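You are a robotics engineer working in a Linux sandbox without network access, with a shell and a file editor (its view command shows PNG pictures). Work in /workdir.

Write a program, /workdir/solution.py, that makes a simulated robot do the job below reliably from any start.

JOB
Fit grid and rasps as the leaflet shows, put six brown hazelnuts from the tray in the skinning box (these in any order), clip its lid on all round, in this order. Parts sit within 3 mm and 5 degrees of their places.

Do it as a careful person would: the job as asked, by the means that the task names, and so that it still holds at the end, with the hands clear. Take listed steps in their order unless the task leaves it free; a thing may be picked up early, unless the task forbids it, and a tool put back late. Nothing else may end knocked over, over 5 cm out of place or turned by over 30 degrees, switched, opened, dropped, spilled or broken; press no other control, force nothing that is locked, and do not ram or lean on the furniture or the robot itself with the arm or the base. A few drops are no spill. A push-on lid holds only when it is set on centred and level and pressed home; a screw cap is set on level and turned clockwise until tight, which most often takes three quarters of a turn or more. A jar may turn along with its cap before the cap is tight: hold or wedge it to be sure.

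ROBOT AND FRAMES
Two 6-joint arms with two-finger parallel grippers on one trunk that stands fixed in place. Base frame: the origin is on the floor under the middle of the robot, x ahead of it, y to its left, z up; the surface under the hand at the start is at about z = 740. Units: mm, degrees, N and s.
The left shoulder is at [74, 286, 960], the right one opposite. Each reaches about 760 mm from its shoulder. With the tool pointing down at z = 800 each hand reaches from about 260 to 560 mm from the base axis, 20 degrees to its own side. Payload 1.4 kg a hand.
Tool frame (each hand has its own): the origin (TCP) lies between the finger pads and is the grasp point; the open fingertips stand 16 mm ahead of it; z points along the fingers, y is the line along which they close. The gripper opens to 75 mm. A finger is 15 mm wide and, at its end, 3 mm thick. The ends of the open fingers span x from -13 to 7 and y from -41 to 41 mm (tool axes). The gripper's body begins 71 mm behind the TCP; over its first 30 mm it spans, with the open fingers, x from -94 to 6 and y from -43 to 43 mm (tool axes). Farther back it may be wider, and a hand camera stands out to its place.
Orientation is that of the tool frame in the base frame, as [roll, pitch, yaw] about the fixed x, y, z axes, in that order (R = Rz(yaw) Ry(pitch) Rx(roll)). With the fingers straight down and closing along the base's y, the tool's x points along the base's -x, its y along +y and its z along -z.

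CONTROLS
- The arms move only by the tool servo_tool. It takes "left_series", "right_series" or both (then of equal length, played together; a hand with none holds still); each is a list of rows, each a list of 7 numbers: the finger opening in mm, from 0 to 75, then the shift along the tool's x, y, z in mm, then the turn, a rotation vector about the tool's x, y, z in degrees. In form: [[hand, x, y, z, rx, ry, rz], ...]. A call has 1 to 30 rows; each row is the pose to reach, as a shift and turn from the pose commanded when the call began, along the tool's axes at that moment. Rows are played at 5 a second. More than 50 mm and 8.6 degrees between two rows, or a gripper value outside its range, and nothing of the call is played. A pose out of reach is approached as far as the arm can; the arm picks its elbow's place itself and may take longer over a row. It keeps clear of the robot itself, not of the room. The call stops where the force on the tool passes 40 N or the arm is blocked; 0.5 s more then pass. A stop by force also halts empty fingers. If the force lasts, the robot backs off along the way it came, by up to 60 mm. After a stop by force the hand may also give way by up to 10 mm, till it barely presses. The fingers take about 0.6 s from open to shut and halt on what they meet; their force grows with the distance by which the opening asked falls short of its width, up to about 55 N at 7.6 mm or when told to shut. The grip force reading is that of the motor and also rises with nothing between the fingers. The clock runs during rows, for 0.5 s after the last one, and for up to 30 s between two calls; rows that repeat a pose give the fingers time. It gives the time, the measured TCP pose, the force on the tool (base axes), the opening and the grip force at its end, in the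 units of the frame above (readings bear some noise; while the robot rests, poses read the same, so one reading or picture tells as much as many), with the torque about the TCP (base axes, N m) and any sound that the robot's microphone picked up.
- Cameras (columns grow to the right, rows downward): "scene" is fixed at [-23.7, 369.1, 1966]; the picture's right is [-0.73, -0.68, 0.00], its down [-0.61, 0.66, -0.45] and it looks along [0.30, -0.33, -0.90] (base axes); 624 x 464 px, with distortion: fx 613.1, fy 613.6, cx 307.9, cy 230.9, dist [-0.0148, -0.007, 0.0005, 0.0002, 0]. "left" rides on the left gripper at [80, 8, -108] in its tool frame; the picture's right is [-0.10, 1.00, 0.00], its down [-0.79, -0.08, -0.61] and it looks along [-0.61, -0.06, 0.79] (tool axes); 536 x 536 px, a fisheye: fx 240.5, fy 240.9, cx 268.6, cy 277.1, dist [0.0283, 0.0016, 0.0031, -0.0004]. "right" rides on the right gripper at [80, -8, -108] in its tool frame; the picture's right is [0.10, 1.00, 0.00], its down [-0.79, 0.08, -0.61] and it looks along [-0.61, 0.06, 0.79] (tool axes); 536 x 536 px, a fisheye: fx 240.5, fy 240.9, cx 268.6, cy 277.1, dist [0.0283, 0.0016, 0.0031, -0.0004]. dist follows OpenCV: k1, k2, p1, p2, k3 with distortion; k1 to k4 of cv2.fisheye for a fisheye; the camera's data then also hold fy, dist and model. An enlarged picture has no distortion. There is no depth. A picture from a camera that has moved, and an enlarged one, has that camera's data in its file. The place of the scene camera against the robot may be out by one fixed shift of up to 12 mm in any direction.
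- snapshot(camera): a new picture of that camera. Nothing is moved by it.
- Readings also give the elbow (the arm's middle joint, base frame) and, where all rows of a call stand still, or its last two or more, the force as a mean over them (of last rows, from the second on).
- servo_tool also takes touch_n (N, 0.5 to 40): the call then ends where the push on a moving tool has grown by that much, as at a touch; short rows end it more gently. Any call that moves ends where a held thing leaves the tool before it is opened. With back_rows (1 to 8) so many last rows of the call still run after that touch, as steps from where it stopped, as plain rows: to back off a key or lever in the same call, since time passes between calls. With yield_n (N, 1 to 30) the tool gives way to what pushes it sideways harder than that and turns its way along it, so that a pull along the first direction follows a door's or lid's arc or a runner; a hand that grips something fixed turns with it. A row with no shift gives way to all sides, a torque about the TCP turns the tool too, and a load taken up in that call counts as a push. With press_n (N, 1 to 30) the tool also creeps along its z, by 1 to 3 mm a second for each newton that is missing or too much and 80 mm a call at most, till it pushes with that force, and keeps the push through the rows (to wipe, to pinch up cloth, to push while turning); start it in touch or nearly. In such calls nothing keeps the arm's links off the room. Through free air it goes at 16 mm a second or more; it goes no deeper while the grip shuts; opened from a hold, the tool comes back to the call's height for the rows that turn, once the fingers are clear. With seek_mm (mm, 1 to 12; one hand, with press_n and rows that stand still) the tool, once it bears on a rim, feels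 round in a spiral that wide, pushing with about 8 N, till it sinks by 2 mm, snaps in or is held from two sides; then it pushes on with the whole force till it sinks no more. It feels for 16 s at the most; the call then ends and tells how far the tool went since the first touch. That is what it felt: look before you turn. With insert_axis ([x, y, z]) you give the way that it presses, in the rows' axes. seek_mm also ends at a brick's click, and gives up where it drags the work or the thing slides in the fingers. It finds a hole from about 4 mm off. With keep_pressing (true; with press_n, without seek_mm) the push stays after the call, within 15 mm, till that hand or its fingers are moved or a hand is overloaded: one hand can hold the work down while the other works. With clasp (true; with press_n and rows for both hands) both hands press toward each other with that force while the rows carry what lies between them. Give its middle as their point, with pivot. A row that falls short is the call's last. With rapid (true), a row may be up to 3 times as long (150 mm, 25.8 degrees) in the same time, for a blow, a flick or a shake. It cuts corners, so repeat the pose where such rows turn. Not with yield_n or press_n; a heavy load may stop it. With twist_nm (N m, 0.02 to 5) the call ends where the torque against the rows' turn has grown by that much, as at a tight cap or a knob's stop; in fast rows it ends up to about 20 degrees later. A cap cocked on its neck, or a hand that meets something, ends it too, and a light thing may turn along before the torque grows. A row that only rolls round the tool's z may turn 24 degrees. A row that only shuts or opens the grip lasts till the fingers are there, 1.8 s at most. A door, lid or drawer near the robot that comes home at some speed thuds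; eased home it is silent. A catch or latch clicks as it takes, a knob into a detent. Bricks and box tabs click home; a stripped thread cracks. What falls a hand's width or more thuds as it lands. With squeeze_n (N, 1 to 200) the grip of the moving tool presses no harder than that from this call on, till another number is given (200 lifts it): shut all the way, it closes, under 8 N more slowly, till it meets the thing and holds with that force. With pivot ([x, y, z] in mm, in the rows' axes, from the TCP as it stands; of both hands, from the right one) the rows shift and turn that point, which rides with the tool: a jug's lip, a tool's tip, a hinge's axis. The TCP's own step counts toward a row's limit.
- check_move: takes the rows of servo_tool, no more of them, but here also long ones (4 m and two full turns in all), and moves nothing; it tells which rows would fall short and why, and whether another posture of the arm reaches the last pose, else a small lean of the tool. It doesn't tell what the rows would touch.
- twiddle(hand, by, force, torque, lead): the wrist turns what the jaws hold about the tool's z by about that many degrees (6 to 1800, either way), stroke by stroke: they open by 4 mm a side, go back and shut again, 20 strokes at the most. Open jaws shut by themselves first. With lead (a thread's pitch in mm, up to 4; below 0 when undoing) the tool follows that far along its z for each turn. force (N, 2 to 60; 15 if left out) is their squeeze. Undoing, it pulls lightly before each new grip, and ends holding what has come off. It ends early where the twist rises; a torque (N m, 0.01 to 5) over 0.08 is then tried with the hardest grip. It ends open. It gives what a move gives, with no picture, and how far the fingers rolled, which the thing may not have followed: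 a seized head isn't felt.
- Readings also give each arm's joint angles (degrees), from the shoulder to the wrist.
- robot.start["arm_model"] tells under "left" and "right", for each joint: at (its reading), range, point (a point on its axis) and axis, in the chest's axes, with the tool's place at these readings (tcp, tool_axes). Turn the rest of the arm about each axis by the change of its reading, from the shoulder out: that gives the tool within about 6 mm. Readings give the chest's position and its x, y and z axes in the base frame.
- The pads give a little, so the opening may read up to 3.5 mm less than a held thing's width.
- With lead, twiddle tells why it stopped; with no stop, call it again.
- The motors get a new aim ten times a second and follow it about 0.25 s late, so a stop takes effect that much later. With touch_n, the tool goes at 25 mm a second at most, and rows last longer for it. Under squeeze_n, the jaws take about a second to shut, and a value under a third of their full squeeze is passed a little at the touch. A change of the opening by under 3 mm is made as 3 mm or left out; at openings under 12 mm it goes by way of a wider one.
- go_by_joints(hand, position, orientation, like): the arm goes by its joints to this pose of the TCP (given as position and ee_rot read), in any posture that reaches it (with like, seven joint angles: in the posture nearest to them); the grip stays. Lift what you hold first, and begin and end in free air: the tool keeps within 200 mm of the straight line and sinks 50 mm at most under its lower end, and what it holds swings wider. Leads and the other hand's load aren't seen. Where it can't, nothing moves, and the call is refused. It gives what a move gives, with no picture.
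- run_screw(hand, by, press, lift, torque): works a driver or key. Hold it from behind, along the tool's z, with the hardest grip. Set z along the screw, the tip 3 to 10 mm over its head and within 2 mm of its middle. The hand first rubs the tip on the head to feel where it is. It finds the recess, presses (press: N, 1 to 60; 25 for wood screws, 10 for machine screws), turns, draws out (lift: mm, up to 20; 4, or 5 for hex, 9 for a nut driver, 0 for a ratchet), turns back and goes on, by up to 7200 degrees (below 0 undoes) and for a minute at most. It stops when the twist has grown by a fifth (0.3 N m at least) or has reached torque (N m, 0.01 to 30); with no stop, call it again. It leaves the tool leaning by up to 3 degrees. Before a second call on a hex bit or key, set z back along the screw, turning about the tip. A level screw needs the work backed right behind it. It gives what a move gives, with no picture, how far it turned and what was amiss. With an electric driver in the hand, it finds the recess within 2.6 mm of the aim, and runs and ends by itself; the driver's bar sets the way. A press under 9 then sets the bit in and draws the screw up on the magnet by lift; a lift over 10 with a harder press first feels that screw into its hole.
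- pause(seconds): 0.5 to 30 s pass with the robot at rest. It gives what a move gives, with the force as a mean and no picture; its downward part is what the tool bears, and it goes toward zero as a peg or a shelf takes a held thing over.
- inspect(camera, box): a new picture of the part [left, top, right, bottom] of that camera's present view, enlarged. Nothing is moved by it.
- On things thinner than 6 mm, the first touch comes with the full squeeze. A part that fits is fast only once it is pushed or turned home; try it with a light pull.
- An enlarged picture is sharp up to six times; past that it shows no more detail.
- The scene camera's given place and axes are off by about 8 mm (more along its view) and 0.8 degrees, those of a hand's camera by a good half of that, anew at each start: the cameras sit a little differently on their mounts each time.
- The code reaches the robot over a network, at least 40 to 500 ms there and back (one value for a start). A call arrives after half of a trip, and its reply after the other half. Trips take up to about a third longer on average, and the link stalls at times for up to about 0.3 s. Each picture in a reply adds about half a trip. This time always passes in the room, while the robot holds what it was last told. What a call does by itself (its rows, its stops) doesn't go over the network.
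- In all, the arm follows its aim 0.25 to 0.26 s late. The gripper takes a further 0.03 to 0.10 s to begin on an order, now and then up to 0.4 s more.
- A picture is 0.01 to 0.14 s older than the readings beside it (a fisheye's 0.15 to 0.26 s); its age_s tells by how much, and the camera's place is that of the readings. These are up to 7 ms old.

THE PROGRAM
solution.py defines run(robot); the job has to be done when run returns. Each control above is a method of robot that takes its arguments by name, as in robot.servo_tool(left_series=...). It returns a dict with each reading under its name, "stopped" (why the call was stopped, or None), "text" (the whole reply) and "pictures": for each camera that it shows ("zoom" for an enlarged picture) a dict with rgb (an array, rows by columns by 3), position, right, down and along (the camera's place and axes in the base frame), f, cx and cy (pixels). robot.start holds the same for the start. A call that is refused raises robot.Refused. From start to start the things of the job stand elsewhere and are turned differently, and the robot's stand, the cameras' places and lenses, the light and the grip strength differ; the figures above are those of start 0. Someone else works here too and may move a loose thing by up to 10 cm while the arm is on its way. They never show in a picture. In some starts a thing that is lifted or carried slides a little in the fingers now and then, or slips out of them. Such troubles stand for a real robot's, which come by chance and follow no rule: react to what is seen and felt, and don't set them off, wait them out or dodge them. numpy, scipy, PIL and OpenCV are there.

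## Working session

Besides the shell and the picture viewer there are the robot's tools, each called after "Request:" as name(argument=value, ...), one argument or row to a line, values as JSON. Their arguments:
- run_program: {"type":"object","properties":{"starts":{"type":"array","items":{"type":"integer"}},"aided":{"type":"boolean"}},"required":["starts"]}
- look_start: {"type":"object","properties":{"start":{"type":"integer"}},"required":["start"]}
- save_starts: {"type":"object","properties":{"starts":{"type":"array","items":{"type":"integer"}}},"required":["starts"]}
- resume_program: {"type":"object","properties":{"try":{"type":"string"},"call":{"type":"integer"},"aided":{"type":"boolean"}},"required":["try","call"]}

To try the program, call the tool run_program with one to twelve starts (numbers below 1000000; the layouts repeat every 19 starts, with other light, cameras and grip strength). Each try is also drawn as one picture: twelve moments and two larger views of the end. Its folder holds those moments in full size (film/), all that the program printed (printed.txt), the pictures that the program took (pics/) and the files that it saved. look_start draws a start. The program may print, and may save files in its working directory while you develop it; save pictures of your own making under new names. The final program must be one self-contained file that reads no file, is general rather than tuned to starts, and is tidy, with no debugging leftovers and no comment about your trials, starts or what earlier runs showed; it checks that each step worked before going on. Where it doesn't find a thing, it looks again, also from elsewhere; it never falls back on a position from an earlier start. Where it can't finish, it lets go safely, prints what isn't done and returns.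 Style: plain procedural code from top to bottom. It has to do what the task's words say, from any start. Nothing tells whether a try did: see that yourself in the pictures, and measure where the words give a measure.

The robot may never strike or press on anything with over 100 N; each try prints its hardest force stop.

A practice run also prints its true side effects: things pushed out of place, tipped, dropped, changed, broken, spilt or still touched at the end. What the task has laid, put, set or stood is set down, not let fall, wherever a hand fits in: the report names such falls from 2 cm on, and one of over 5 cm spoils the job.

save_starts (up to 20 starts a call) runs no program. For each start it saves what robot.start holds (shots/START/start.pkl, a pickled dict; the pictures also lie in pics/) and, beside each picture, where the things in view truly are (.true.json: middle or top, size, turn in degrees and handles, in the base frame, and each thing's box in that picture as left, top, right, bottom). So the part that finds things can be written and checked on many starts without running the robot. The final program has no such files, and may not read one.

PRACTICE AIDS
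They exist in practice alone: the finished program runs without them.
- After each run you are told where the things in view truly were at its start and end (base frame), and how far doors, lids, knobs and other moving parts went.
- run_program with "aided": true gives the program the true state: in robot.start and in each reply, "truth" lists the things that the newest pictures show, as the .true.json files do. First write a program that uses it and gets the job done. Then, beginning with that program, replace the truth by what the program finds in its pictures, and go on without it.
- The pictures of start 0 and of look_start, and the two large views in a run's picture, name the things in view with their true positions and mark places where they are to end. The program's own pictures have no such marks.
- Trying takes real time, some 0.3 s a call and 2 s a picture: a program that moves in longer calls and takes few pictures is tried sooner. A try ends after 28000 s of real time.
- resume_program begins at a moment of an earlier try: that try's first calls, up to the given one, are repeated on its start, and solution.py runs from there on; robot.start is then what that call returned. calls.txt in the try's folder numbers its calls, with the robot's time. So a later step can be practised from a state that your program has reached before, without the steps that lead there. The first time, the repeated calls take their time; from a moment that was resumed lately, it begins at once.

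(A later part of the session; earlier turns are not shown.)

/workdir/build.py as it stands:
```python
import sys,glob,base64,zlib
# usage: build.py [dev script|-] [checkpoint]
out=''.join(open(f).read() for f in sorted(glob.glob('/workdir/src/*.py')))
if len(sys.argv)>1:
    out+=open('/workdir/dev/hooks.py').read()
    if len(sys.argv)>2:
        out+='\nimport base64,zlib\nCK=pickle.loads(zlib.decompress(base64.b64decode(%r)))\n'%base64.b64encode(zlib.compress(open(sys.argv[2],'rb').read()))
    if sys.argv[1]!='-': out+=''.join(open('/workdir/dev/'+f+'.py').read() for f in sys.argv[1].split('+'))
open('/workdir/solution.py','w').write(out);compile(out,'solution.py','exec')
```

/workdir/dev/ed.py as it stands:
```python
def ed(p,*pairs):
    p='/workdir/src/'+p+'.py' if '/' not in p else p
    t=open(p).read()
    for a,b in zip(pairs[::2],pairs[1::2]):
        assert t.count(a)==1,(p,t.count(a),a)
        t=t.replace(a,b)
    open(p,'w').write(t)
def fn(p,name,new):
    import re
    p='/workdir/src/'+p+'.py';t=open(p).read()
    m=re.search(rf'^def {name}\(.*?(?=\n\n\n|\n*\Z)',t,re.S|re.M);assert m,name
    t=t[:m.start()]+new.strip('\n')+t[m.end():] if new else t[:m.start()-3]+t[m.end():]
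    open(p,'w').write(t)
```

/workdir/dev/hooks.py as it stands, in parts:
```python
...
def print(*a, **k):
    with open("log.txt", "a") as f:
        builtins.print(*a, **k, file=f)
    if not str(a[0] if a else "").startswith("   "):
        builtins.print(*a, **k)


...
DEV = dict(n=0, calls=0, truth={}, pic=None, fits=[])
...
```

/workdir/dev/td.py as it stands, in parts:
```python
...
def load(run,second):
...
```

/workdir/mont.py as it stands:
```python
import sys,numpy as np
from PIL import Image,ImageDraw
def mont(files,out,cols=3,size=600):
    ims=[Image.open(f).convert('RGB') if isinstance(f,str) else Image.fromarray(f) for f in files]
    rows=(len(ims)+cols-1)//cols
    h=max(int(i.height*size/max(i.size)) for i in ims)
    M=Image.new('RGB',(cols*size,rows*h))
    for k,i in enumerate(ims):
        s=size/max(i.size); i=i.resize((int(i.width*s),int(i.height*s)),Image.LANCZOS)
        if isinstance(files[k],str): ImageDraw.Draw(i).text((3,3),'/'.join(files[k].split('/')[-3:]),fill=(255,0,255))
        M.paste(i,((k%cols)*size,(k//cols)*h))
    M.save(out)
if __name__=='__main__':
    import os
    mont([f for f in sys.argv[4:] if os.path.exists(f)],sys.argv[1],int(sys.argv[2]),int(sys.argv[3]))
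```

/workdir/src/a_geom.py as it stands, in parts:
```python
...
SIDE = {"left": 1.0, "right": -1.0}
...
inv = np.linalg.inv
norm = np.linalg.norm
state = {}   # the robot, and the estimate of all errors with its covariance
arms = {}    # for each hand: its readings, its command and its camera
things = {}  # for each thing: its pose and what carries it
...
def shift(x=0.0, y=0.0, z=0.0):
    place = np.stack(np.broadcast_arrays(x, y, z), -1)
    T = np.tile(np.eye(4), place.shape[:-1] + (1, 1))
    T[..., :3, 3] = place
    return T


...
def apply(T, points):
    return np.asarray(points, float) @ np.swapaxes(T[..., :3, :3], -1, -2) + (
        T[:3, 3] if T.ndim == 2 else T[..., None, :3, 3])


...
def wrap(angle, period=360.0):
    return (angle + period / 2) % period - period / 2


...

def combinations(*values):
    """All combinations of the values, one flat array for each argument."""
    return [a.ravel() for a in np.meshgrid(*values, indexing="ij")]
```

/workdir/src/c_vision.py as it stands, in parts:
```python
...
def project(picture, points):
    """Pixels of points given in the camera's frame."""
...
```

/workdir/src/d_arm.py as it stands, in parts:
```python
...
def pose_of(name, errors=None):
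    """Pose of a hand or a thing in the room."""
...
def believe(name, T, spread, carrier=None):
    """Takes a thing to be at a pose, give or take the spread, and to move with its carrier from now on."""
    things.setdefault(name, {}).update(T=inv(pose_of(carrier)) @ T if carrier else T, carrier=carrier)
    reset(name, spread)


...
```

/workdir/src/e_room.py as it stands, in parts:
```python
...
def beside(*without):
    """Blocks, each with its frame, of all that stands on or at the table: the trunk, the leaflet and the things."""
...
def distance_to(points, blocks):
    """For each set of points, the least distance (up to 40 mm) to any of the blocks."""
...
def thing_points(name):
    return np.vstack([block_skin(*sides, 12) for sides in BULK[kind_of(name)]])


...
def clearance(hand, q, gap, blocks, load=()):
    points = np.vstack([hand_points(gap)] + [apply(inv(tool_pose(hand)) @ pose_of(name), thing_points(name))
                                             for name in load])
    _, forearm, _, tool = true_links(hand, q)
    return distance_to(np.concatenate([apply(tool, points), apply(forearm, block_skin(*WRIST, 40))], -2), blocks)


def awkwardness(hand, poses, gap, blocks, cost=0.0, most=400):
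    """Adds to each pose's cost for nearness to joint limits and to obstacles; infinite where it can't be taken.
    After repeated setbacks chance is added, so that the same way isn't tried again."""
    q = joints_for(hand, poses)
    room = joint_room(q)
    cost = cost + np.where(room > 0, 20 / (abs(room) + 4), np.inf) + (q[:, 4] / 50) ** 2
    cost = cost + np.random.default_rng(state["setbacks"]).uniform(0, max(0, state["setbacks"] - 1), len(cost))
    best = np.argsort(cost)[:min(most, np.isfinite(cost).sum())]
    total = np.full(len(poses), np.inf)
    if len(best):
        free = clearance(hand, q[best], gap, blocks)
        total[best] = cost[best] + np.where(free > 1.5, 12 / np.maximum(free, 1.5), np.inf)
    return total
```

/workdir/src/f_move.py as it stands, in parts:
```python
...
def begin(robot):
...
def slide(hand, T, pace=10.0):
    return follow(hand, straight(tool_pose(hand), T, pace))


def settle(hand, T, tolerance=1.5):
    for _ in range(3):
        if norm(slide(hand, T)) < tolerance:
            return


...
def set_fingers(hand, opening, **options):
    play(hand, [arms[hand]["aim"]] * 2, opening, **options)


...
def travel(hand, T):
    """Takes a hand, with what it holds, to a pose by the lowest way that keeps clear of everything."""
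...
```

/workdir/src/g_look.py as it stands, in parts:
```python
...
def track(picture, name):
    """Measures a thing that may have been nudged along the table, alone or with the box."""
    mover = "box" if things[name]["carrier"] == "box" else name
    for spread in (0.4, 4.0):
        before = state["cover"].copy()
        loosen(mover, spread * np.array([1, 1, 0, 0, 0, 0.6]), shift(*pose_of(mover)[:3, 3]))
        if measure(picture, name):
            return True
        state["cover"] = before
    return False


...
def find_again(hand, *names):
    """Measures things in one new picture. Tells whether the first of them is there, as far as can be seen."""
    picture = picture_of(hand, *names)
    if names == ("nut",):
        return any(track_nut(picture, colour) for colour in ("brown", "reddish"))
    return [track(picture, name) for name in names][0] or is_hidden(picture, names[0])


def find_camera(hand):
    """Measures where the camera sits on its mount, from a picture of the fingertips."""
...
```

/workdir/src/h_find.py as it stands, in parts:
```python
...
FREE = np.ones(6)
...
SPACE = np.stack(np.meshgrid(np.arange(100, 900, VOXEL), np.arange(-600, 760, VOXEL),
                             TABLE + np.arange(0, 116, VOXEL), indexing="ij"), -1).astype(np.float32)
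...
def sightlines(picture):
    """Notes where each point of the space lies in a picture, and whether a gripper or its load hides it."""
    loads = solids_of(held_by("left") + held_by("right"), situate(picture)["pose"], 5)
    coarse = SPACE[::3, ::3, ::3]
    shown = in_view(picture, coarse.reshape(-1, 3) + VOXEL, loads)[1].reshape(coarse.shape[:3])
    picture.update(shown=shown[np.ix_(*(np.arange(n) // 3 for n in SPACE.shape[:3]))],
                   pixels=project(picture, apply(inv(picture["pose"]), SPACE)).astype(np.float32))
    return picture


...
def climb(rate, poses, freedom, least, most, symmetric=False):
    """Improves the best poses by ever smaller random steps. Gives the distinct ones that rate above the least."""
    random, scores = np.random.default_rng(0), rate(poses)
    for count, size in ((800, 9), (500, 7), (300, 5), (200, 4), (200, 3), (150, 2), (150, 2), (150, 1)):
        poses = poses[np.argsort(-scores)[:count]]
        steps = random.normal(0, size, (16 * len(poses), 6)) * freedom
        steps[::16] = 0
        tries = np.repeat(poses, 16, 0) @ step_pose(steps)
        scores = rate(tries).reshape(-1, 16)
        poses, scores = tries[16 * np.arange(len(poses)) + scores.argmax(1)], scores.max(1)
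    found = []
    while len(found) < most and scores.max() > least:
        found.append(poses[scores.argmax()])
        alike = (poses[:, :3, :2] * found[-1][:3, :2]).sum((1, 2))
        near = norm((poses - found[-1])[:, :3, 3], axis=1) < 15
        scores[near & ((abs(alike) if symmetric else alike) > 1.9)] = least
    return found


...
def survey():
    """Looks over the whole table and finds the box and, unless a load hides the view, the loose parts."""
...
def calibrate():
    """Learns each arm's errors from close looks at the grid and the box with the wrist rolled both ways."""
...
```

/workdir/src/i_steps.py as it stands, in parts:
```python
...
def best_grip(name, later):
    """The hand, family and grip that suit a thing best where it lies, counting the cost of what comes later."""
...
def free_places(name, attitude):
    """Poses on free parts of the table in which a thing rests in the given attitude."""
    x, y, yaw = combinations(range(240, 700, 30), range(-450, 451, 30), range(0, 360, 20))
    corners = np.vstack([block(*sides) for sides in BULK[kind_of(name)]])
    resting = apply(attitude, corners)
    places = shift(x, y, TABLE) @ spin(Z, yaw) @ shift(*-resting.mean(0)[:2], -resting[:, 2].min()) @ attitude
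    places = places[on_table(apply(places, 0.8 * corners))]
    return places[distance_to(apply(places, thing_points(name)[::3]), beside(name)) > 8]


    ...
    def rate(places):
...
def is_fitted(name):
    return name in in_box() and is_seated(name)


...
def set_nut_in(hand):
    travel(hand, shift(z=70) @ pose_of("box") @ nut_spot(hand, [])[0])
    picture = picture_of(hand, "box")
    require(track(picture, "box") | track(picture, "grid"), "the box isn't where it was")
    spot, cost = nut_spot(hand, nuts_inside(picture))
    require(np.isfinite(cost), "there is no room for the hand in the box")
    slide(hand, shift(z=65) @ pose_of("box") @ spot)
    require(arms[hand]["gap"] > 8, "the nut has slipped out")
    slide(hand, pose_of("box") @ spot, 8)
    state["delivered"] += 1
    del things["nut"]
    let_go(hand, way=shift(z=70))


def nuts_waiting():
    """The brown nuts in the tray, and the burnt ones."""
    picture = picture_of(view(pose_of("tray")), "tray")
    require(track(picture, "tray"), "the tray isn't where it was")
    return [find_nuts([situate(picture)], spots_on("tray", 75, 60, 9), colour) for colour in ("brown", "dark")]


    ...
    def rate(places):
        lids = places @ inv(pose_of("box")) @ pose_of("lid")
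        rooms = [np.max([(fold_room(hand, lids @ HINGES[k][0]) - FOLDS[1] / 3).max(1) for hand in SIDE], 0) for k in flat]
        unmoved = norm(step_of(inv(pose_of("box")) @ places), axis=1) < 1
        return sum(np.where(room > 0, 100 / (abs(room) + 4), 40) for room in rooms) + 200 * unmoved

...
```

Request:
resume_program(
  try="022_start23",
  call=253,
  aided=true,
)

```text
start 23: the program ran to its end; ended at 651 s after 79 calls; force stops 0; side effects: skin burnt2 was pushed out of place; skin nut4 was dropped, not set down; skin nut3 was dropped, not set down; skin nut6 was dropped, not set down; skin nut2 was dropped, not set down; brown hazelnut was let fall 7 cm into its place; picture: runs/023_start23/film.png
truly, at the start (base frame, mm): skinning box middle [583.0, -22.0, 775.0], turned -87.0 degrees; grid middle [388.0, 24.0, 764.0], turned 58.0 degrees; rasp plate middle [561.0, -183.0, 776.0], turned -112.0 degrees; rasp plate middle [631.0, -283.0, 768.0], turned 8.0 degrees; brown hazelnut middle [399.0, -219.0, 749.0], turned 126.0 degrees; skinning box inside top [583.0, -22.0, 755.0], turned -87.0 degrees; brown hazelnut middle [425.0, -239.0, 749.0], turned 150.0 degrees; brown hazelnut middle [369.0, -237.0, 749.0], turned 15.0 degrees; brown hazelnut middle [400.0, -179.0, 749.0], turned -64.0 degrees; brown hazelnut middle [370.0, -154.0, 749.0], turned 123.0 degrees; brown hazelnut middle [430.0, -202.0, 749.0], turned -101.0 degrees; skinning box lid middle [462.0, 262.0, 757.0], turned 42.0 degrees; burnt hazelnut middle [364.0, -196.0, 749.0], turned 178.0 degrees; tray middle [396.0, -200.0, 748.0], turned -91.0 degrees; skinning box back clip middle [412.0, 316.0, 746.0], turned to 0.0 degrees (shut 0.0, open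 90.0); burnt hazelnut middle [429.0, -160.0, 749.0], turned -117.0 degrees
truly, at the end (base frame, mm): skinning box middle [431.0, 11.0, 775.0], turned -87.0 degrees; grid middle [429.0, 12.0, 768.0], turned 93.0 degrees; rasp plate middle [434.0, -49.0, 772.0], turned -87.0 degrees; rasp plate middle [426.0, 70.0, 772.0], turned 93.0 degrees; brown hazelnut middle [386.0, 27.0, 762.0], turned -58.0 degrees; skinning box inside top [431.0, 11.0, 755.0], turned -87.0 degrees; brown hazelnut middle [428.0, 67.0, 762.0], turned -162.0 degrees; brown hazelnut middle [472.0, 33.0, 762.0], turned -135.0 degrees; brown hazelnut middle [433.0, 27.0, 762.0], turned -9.0 degrees; brown hazelnut middle [471.0, 67.0, 764.0], turned 109.0 degrees; brown hazelnut middle [401.0, 63.0, 764.0], turned -9.0 degrees; skinning box lid middle [462.0, 262.0, 757.0], turned 42.0 degrees; skinning box left clip middle [385.0, 192.0, 746.0], turned to 0.0 degrees (shut 0.0, open 90.0); skinning box front clip middle [511.0, 207.0, 746.0], turned to 0.0 degrees (shut 0.0, open 90.0); tray middle [396.0, -201.0, 748.0], turned -90.0 degrees; burnt hazelnut middle [364.0, -196.0, 749.0], turned 178.0 degrees
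truly, parts that move: skinning box back clip turns from 0 (shut) to 90 (open) degrees: 0 at the start, 0 to 0 on the way, 0 at the end; skinning box left clip turns from 0 (shut) to 90 (open) degrees: 0 at the start, 0 to 0 on the way, 0 at the end; skinning box right clip turns from 0 (shut) to 90 (open) degrees: 0 at the start, 0 to 0 on the way, 0 at the end; skinning box front clip turns from 0 (shut) to 90 (open) degrees: 0 at the start, 0 to 0 on the way, 0 at the end
N 0 z28.4 g28 |z5.2 g28 [-6.2,11.1,12.2]|z5.3 g15 [-5.8,10.5,12.3]bro[0,1,0] bro[-1,0,0] bro[1,0,0] bur[-1,0,0]|z16.2 g15 bro[1,0,10] bro[-1,0,0]|z16.9 g15 bro[0,0,1]|z38.7 g15 bro[0,0,21]
N 0 z28.2 g28 |z5.2 g28 [-10.4,-6.1,12.2]bro[1,0,0]|z5.2 g16 [-10.4,-6.9,11.2]bro[1,-1,1] tra[1,0,0]|z15.2 g16 bro[1,0,9]|z16.3 g16 bro[0,1,1]|z38.1 g16 bro[0,0,22]
N 0 z27.3 g28 |z5.3 g28 [-6.4,-12.4,12.3]bur[1,0,0]|z5.4 g17 [-5.7,-11.8,12.4]tra[-1,0,0] bur[-1,0,0]|z15.8 g17 bro[1,0,10]|z17.2 g16 bro[0,0,1]|z39.4 g16 bro[0,0,22]
N 0 z28.7 g28 |z5.2 g28 [-14.0,1.3,12.2]|z5.1 g15 [-14.0,1.3,11.1]bro[0,0,1] bur[0,1,0]|z14.5 g15 bro[1,0,8]|z15.7 g15 bro[0,0,1]|z37.5 g15 bro[0,0,21]
```

```bash
cd /workdir/dev && cat > tbn.py <<'EOF'
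from util import *
for run in sys.argv[1:]:
    known=[];print(run,end=': ')
    for f in sorted(glob.glob(f'../runs/{run}/log*.pkl')):
        l=pickle.load(open(f,'rb'))
        for t in l['truth'] or []:
            k=(*map(int,t['centre']),int(t.get('yaw',0)),t.get('tilt')) if 'burnt' in t['name'] else None
            if k and k not in known: known.append(k);print(l['calls'],*k,end='; ')
    print()
EOF
python3 tbn.py 023_start23 022_start23 022_start24; cd ..;  python3 mont.py v/a.jpg 4 330 runs/022_start23/o2{55,59,73}.jpg runs/022_start24/o273.jpg
```

```text
023_start23: 258 364 -197 749 178 26; 258 429 -161 749 -117 26; 277 428 -161 749 -117 26; 296 442 -185 749 -178 128; 
022_start23: 1 364 -196 749 178 26; 1 429 -160 749 -117 26; 248 429 -161 749 -117 26; 255 364 -197 749 178 26; 266 434 -165 749 -140 77; 285 432 -167 749 -139 79; 292 363 -197 749 178 26; 303 438 -172 749 -155 128; 310 364 -198 749 178 26; 321 435 -173 749 -156 123; 
022_start24: 1 432 -206 749 -21 26; 1 475 -267 749 -86 26; 211 474 -267 749 -86 26; 242 432 -205 749 -21 26; 249 475 -266 749 -86 26; 281 438 -201 749 -43 79; 
```

View /workdir/v/a.jpg

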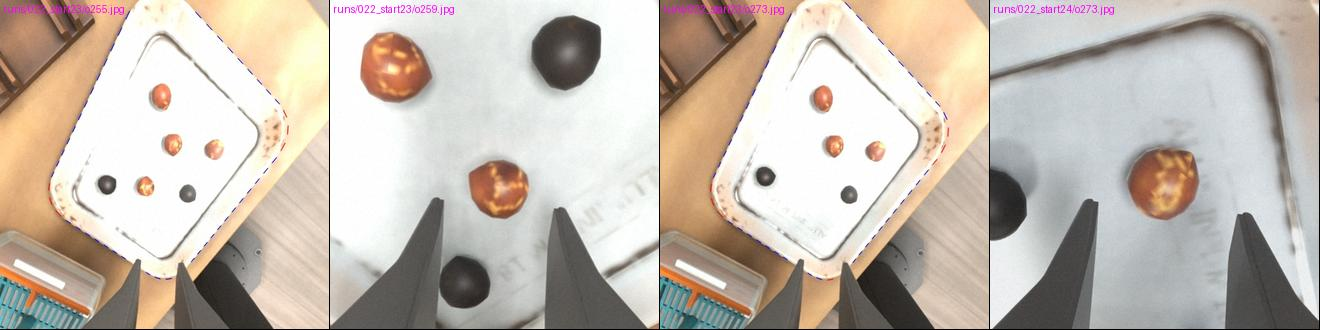

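```bash
cd /workdir && python3 - <<'EOF'
import sys;sys.path.insert(0,'dev')
from ed import *
ed('a_geom','''def combinations(''','''def in_batches(function, items, size):
    return np.concatenate([function(part) for part in np.array_split(items, 1 + len(items) // size)])


def combinations(''')
ed('h_find','np.random.default_rng(0), rate(poses)','np.random.default_rng(0), in_batches(rate, poses, 3000)','scores = rate(tries).reshape','scores = in_batches(rate, tries, 3000).reshape',
'''                   pixels=project(picture, apply(inv(picture["pose"]), SPACE)).astype(np.float32))''',
'''                   pixels=np.array([project(picture, apply(inv(picture["pose"]), slab)) for slab in SPACE], np.float32))''')
ed('e_room','free = clearance(hand, q[best], gap, blocks)','free = in_batches(lambda part: clearance(hand, part, gap, blocks), q[best], 100)')
ed('g_look','''        state["cover"] = before
    return False
''','''        state["cover"] = before
    return name == "box" and is_fitted("grid") and track(picture, "grid")
''','''    """Measures a thing that may have been nudged along the table, alone or with the box."""''',
'''    """Measures a thing that may have been nudged along the table. Where the clear box is faint, its grid tells."""''')
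ed('i_steps','track(picture, "box") | track(picture, "grid")','track(picture, "box")',
'''    return places[distance_to(apply(places, thing_points(name)[::3]), beside(name)) > 8]''',
'''    points, blocks = thing_points(name)[::3], beside(name)
    return places[in_batches(lambda part: distance_to(apply(part, points), blocks), places, 1000) > 8]''')
EOF
cat > dev/x5.py <<'EOF'


def seen(h):
    state["robot"].snapshot(camera=h)
    return [(t["name"][:3], np.array(t["centre"]), t["yaw"], t["tilt"]) for t in DEV["last"] if "nut" in t["name"] or t["name"] == "tray"]


def run(robot):
    begin(robot)
    for hand in SIDE:
        find_camera(hand)
    survey(); calibrate()
    out = {}
    for rnd in range(4):
        brown, burnt = nuts_waiting()
        for k in range(len(brown)):
            sq = (1, 3)[(k + rnd) % 2]
            believe("nut", shift(*brown[k]), FREE)
            state["nuts"] = (brown + burnt)[:k] + (brown + burnt)[k + 1:]
            c = best_grip("nut", lambda h, f: 2.0 * (h == "left"))
            if not c or c[0] == "left": continue
            h, family, grip = c
            arms[h]["opening"] = 28
            travel(h, pose_of("nut") @ grip @ shift(z=-35))
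            if not find_again(h, "nut"): continue
            a = seen(h)
            T = pose_of("nut") @ grip @ shift(y=2)
            settle(h, T)
            t0 = DEV["t"]
            set_fingers(h, 0, squeeze_n=sq)
            g, t1 = arms[h]["gap"], DEV["t"]
            if g > 18: set_fingers(h, 0)
            slide(h, shift(z=35) @ T, 8)
            b = seen(h)
            tr = [norm(x[1] - y[1]) for x in a for y in b if x[0] == y[0] == "tra"]
            moved = [int(min(norm(y[1] - x[1]) for x in a)) for y in b if y[1][2] < 755 and min(norm(y[1] - x[1]) for x in a if x[0] == y[0] or 1) < 25 and not any(norm(y[1] - x[1]) < 6 and abs(x[3] - y[3]) + abs(wrap(x[2] - y[2])) < 8 for x in a)]
            out.setdefault(sq, []).append(f"{t1 - t0:.1f}s g{g:.0f}/{arms[h]['gap']:.0f} t{max(tr + [0]):.0f} {moved or ''}")
            slide(h, shift(z=1) @ T, 8)
            set_fingers(h, 26)
            slide(h, shift(z=35) @ T)
        del things["nut"]
    for k, v in out.items():
        print(k, "|".join(v))
EOF
python3 build.py x5
```

```text
(no output)
```

Request:
run_program(
  starts=[23,24],
  aided=true,
)

```text
start 23: the program ran to its end; ended at 523 s after 315 calls; force stops 0; side effects: skin burnt1 was pushed out of place; picture: runs/024_start23/film.png
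truly, at the start (base frame, mm): skinning box middle [583.0, -22.0, 775.0], turned -87.0 degrees; grid middle [388.0, 24.0, 764.0], turned 58.0 degrees; rasp plate middle [561.0, -183.0, 776.0], turned -112.0 degrees; rasp plate middle [631.0, -283.0, 768.0], turned 8.0 degrees; brown hazelnut middle [399.0, -219.0, 749.0], turned 126.0 degrees; skinning box inside top [583.0, -22.0, 755.0], turned -87.0 degrees; brown hazelnut middle [425.0, -239.0, 749.0], turned 150.0 degrees; brown hazelnut middle [369.0, -237.0, 749.0], turned 15.0 degrees; brown hazelnut middle [400.0, -179.0, 749.0], turned -64.0 degrees; brown hazelnut middle [370.0, -154.0, 749.0], turned 123.0 degrees; brown hazelnut middle [430.0, -202.0, 749.0], turned -101.0 degrees; skinning box lid middle [462.0, 262.0, 757.0], turned 42.0 degrees; burnt hazelnut middle [364.0, -196.0, 749.0], turned 178.0 degrees; tray middle [396.0, -200.0, 748.0], turned -91.0 degrees; skinning box back clip middle [412.0, 316.0, 746.0], turned to 0.0 degrees (shut 0.0, open 90.0); burnt hazelnut middle [429.0, -160.0, 749.0], turned -117.0 degrees
truly, at the end (base frame, mm): skinning box middle [583.0, -22.0, 775.0], turned -87.0 degrees; grid middle [388.0, 24.0, 764.0], turned 58.0 degrees; rasp plate middle [561.0, -183.0, 776.0], turned -112.0 degrees; rasp plate middle [631.0, -283.0, 768.0], turned 8.0 degrees; brown hazelnut middle [370.0, -146.0, 749.0], turned 126.0 degrees; skinning box inside top [583.0, -22.0, 755.0], turned -87.0 degrees; brown hazelnut middle [428.0, -203.0, 749.0], turned -111.0 degrees; brown hazelnut middle [417.0, -248.0, 749.0], turned 126.0 degrees; brown hazelnut middle [402.0, -169.0, 749.0], turned -92.0 degrees; brown hazelnut middle [391.0, -223.0, 749.0], turned 124.0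 degrees; brown hazelnut middle [368.0, -211.0, 749.0], turned -3.0 degrees; skinning box lid middle [462.0, 262.0, 757.0], turned 42.0 degrees; burnt hazelnut middle [348.0, -201.0, 750.0], turned 120.0 degrees; tray middle [396.0, -200.0, 748.0], turned -91.0 degrees; burnt hazelnut middle [431.0, -168.0, 749.0], turned -139.0 degrees; plate rack middle [549.0, -212.0, 759.0], turned -112.0 degrees
truly, parts that move: skinning box back clip turns from 0 (shut) to 90 (open) degrees: 0 at the start, 0 to 0 on the way, 0 at the end; skinning box left clip turns from 0 (shut) to 90 (open) degrees: 0 at the start, 0 to 0 on the way, 0 at the end; skinning box right clip turns from 0 (shut) to 90 (open) degrees: 0 at the start, 0 to 0 on the way, 0 at the end; skinning box front clip turns from 0 (shut) to 90 (open) degrees: 0 at the start, 0 to 0 on the way, 0 at the end
1 1.8s g16/16 t0 |2.5s g15/15 t0 [7]|1.9s g16/16 t1 [7]|3.0s g15/15 t1 |2.7s g15/15 t0 |2.7s g15/15 t1 |1.8s g16/16 t0 |2.8s g15/15 t0 |2.5s g15/15 t0 [6]|2.0s g16/16 t0 |2.4s g15/15 t0 [3]|2.8s g15/15 t1 
3 2.5s g15/15 t0 |2.0s g15/15 t0 |2.5s g15/15 t0 [6, 3]|2.9s g15/15 t0 |1.9s g16/16 t0 |2.0s g16/16 t0 |1.9s g16/16 t0 |2.0s g16/16 t0 |2.2s g16/16 t1 |2.7s g16/16 t0 |2.6s g16/16 t0

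start 24: the program ran to its end; ended at 595 s after 315 calls; force stops 0; side effects: skin burnt1 was pushed out of place; picture: runs/024_start24/film.png
truly, at the start (base frame, mm): skinning box middle [609.0, -21.0, 775.0], turned -94.0 degrees; grid middle [442.0, 63.0, 764.0], turned -143.0 degrees; rasp plate middle [649.0, -188.0, 768.0], turned 93.0 degrees; rasp plate middle [650.0, -285.0, 776.0], turned -86.0 degrees; brown hazelnut middle [433.0, -265.0, 749.0], turned -141.0 degrees; brown hazelnut middle [454.0, -232.0, 749.0], turned 32.0 degrees; brown hazelnut middle [474.0, -200.0, 749.0], turned -5.0 degrees; brown hazelnut middle [515.0, -258.0, 749.0], turned 111.0 degrees; brown hazelnut middle [511.0, -201.0, 749.0], turned -114.0 degrees; brown hazelnut middle [493.0, -230.0, 749.0], turned -138.0 degrees; skinning box lid middle [525.0, 284.0, 757.0], turned -156.0 degrees; burnt hazelnut middle [432.0, -206.0, 749.0], turned -21.0 degrees; tray middle [475.0, -234.0, 748.0], turned 5.0 degrees; burnt hazelnut middle [475.0, -267.0, 749.0], turned -86.0 degrees; skinning box front clip middle [495.0, 351.0, 746.0], turned to 0.0 degrees (shut 0.0, open 90.0); skinning box right clip middle [431.0, 242.0, 746.0], turned to 0.0 degrees (shut 0.0, open 90.0)
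truly, at the end (base frame, mm): skinning box middle [609.0, -21.0, 775.0], turned -94.0 degrees; grid middle [442.0, 63.0, 764.0], turned -143.0 degrees; rasp plate middle [649.0, -188.0, 768.0], turned 93.0 degrees; rasp plate middle [650.0, -285.0, 776.0], turned -86.0 degrees; brown hazelnut middle [495.0, -177.0, 750.0], turned -49.0 degrees; skinning box inside top [609.0, -21.0, 755.0], turned -94.0 degrees; brown hazelnut middle [469.0, -202.0, 749.0], turned -95.0 degrees; brown hazelnut middle [541.0, -229.0, 749.0], turned 155.0 degrees; brown hazelnut middle [522.0, -203.0, 749.0], turned -130.0 degrees; brown hazelnut middle [467.0, -229.0, 749.0], turned 37.0 degrees; brown hazelnut middle [443.0, -271.0, 749.0], turned -151.0 degrees; skinning box lid middle [525.0, 284.0, 757.0], turned -156.0 degrees; tray middle [483.0, -228.0, 748.0], turned 7.0 degrees; burnt hazelnut middle [516.0, -279.0, 749.0], turned -148.0 degrees; burnt hazelnut middle [444.0, -196.0, 749.0], turned -33.0 degrees; plate rack middle [648.0, -257.0, 759.0], turned -86.0 degrees
truly, parts that move: skinning box front clip turns from 0 (shut) to 90 (open) degrees: 0 at the start, 0 to 0 on the way, 0 at the end; skinning box right clip turns from 0 (shut) to 90 (open) degrees: 0 at the start, 0 to 0 on the way, 0 at the end; skinning box back clip turns from 0 (shut) to 90 (open) degrees: 0 at the start, 0 to 0 on the way, 0 at the end; skinning box left clip turns from 0 (shut) to 90 (open) degrees: 0 at the start, 0 to 0 on the way, 0 at the end
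1 3.9s g17/17 t0 |3.4s g15/15 t0 |2.6s g17/17 t0 |4.6s g17/17 t0 |3.6s g16/16 t1 |4.8s g15/15 t2 [4, 5, 9]|2.7s g15/15 t1 |2.4s g16/16 t0 |2.1s g15/15 t0 |1.9s g17/17 t0 |2.9s g15/15 t1 [4, 6]
3 2.6s g15/15 t0 |2.1s g15/15 t0 |2.1s g15/15 t0 |2.1s g16/16 t0 |1.9s g16/16 t1 [8]|2.7s g16/16 t0 |2.1s g15/15 t0 |2.6s g15/15 t0 |1.9s g17/17 t0 |2.3s g15/15 t0 |1.9s g17/17 t0 [6]
```

```bash
cd /workdir && ls && wc -l src/*.py && cat build.py && cat src/j_run.py
```

```text
build.py
dev
mont.py
pics
runs
shots
show.py
solution.py
src
start0
v
   94 src/a_geom.py
  100 src/b_models.py
  214 src/c_vision.py
  167 src/d_arm.py
  129 src/e_room.py
  148 src/f_move.py
  138 src/g_look.py
  334 src/h_find.py
  623 src/i_steps.py
   76 src/j_run.py
 2023 total
import sys,glob,base64,zlib
# usage: build.py [dev script|-] [checkpoint]
out=''.join(open(f).read() for f in sorted(glob.glob('/workdir/src/*.py')))
if len(sys.argv)>1:
    out+=open('/workdir/dev/hooks.py').read()
    if len(sys.argv)>2:
        out+='\nimport base64,zlib\nCK=pickle.loads(zlib.decompress(base64.b64decode(%r)))\n'%base64.b64encode(zlib.compress(open(sys.argv[2],'rb').read()))
    if sys.argv[1]!='-': out+=''.join(open('/workdir/dev/'+f+'.py').read() for f in sys.argv[1].split('+'))
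open('/workdir/solution.py','w').write(out);compile(out,'solution.py','exec')


# ------------------------------------------------------------------ the job

def put_box_back():
    """Slides the closed box back to where it stood, as near as a hand can."""
    def rate(places):
        return norm(step_of(inv(state["home"]) @ places) / (10, 10, 10, 6, 6, 6), axis=-1) ** 2

    for _ in range(2):
        if rate(pose_of("box")) > 12:
            slide_box(rate)
    del state["home"]


def back_off(hand, keep):
    """Takes a hand up into free air after a mishap. It keeps what it still holds, or else sets it down."""
    arm = arms[hand]
    for name in held_by(hand):
        if arm["gap"] < arm["width"] / 2:
            del things[name]
    if not held_by(hand) and arm["opening"] < arm["gap"] + 1:
        slide(hand, tool_pose(hand))
        set_fingers(hand, min(75.0, arm["gap"] + 8))
    height = TABLE + 150 - tool_pose(hand)[2, 3]
    for T in (shift(z=height) @ tool_pose(hand), tool_pose(hand) @ shift(z=-50)):
        if height > 0 and joint_room(joints_for(hand, T)) > 0:
            slide(hand, T)
            break
    if held_by(hand) and not keep:
        put_down(hand, *held_by(hand))


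def steps_left():
    """What is still to be done, in order: each step's wording, its function and its arguments."""
    closed = state["snapped"] and is_fitted("lid")
    steps = [(state["calibrated"], "measure the arms", calibrate),
             *[(is_fitted(name), f"fit the {name}", fit_part, name) for name in ("grid", *RASPS)],
             (state["filled"], "put the nuts in", fill_box),
             (closed, "press the lid on", fit_lid),
             (closed and min(things["lid"]["clips"]) == 90, "close the clips", clip_lid),
             ("home" not in state, "slide the box back", put_box_back)]
    return [step for done, *step in steps if not done]


def run(robot):
    begin(robot)
    for hand in SIDE:
        find_camera(hand)
    for _ in range(20):
        try:
            for hand in SIDE:
                back_off(hand, keep=state["setbacks"] < 3)
            if "nut" in things and not carrier_of("nut"):
                del things["nut"]
            survey()
            for _ in range(30):
                if not steps_left():
                    break
                require(things.keys() >= PARTS, "a part isn't where it was put")
                _, step, *arguments = steps_left()[0]
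                step(*arguments)
                state["setbacks"] = 0
        except (RuntimeError, robot.Refused) as trouble:
            state["setbacks"] += 1
            print("Setback:", trouble)
        if state["setbacks"] in (0, 7):
            break
    for hand in SIDE:
        try:
            back_off(hand, keep=False)
            park(hand)
        except (RuntimeError, robot.Refused) as trouble:
            print(f"The {hand} hand stays where it is:", trouble)
    for wording, *_ in steps_left():
        print("Not done:", wording)
```

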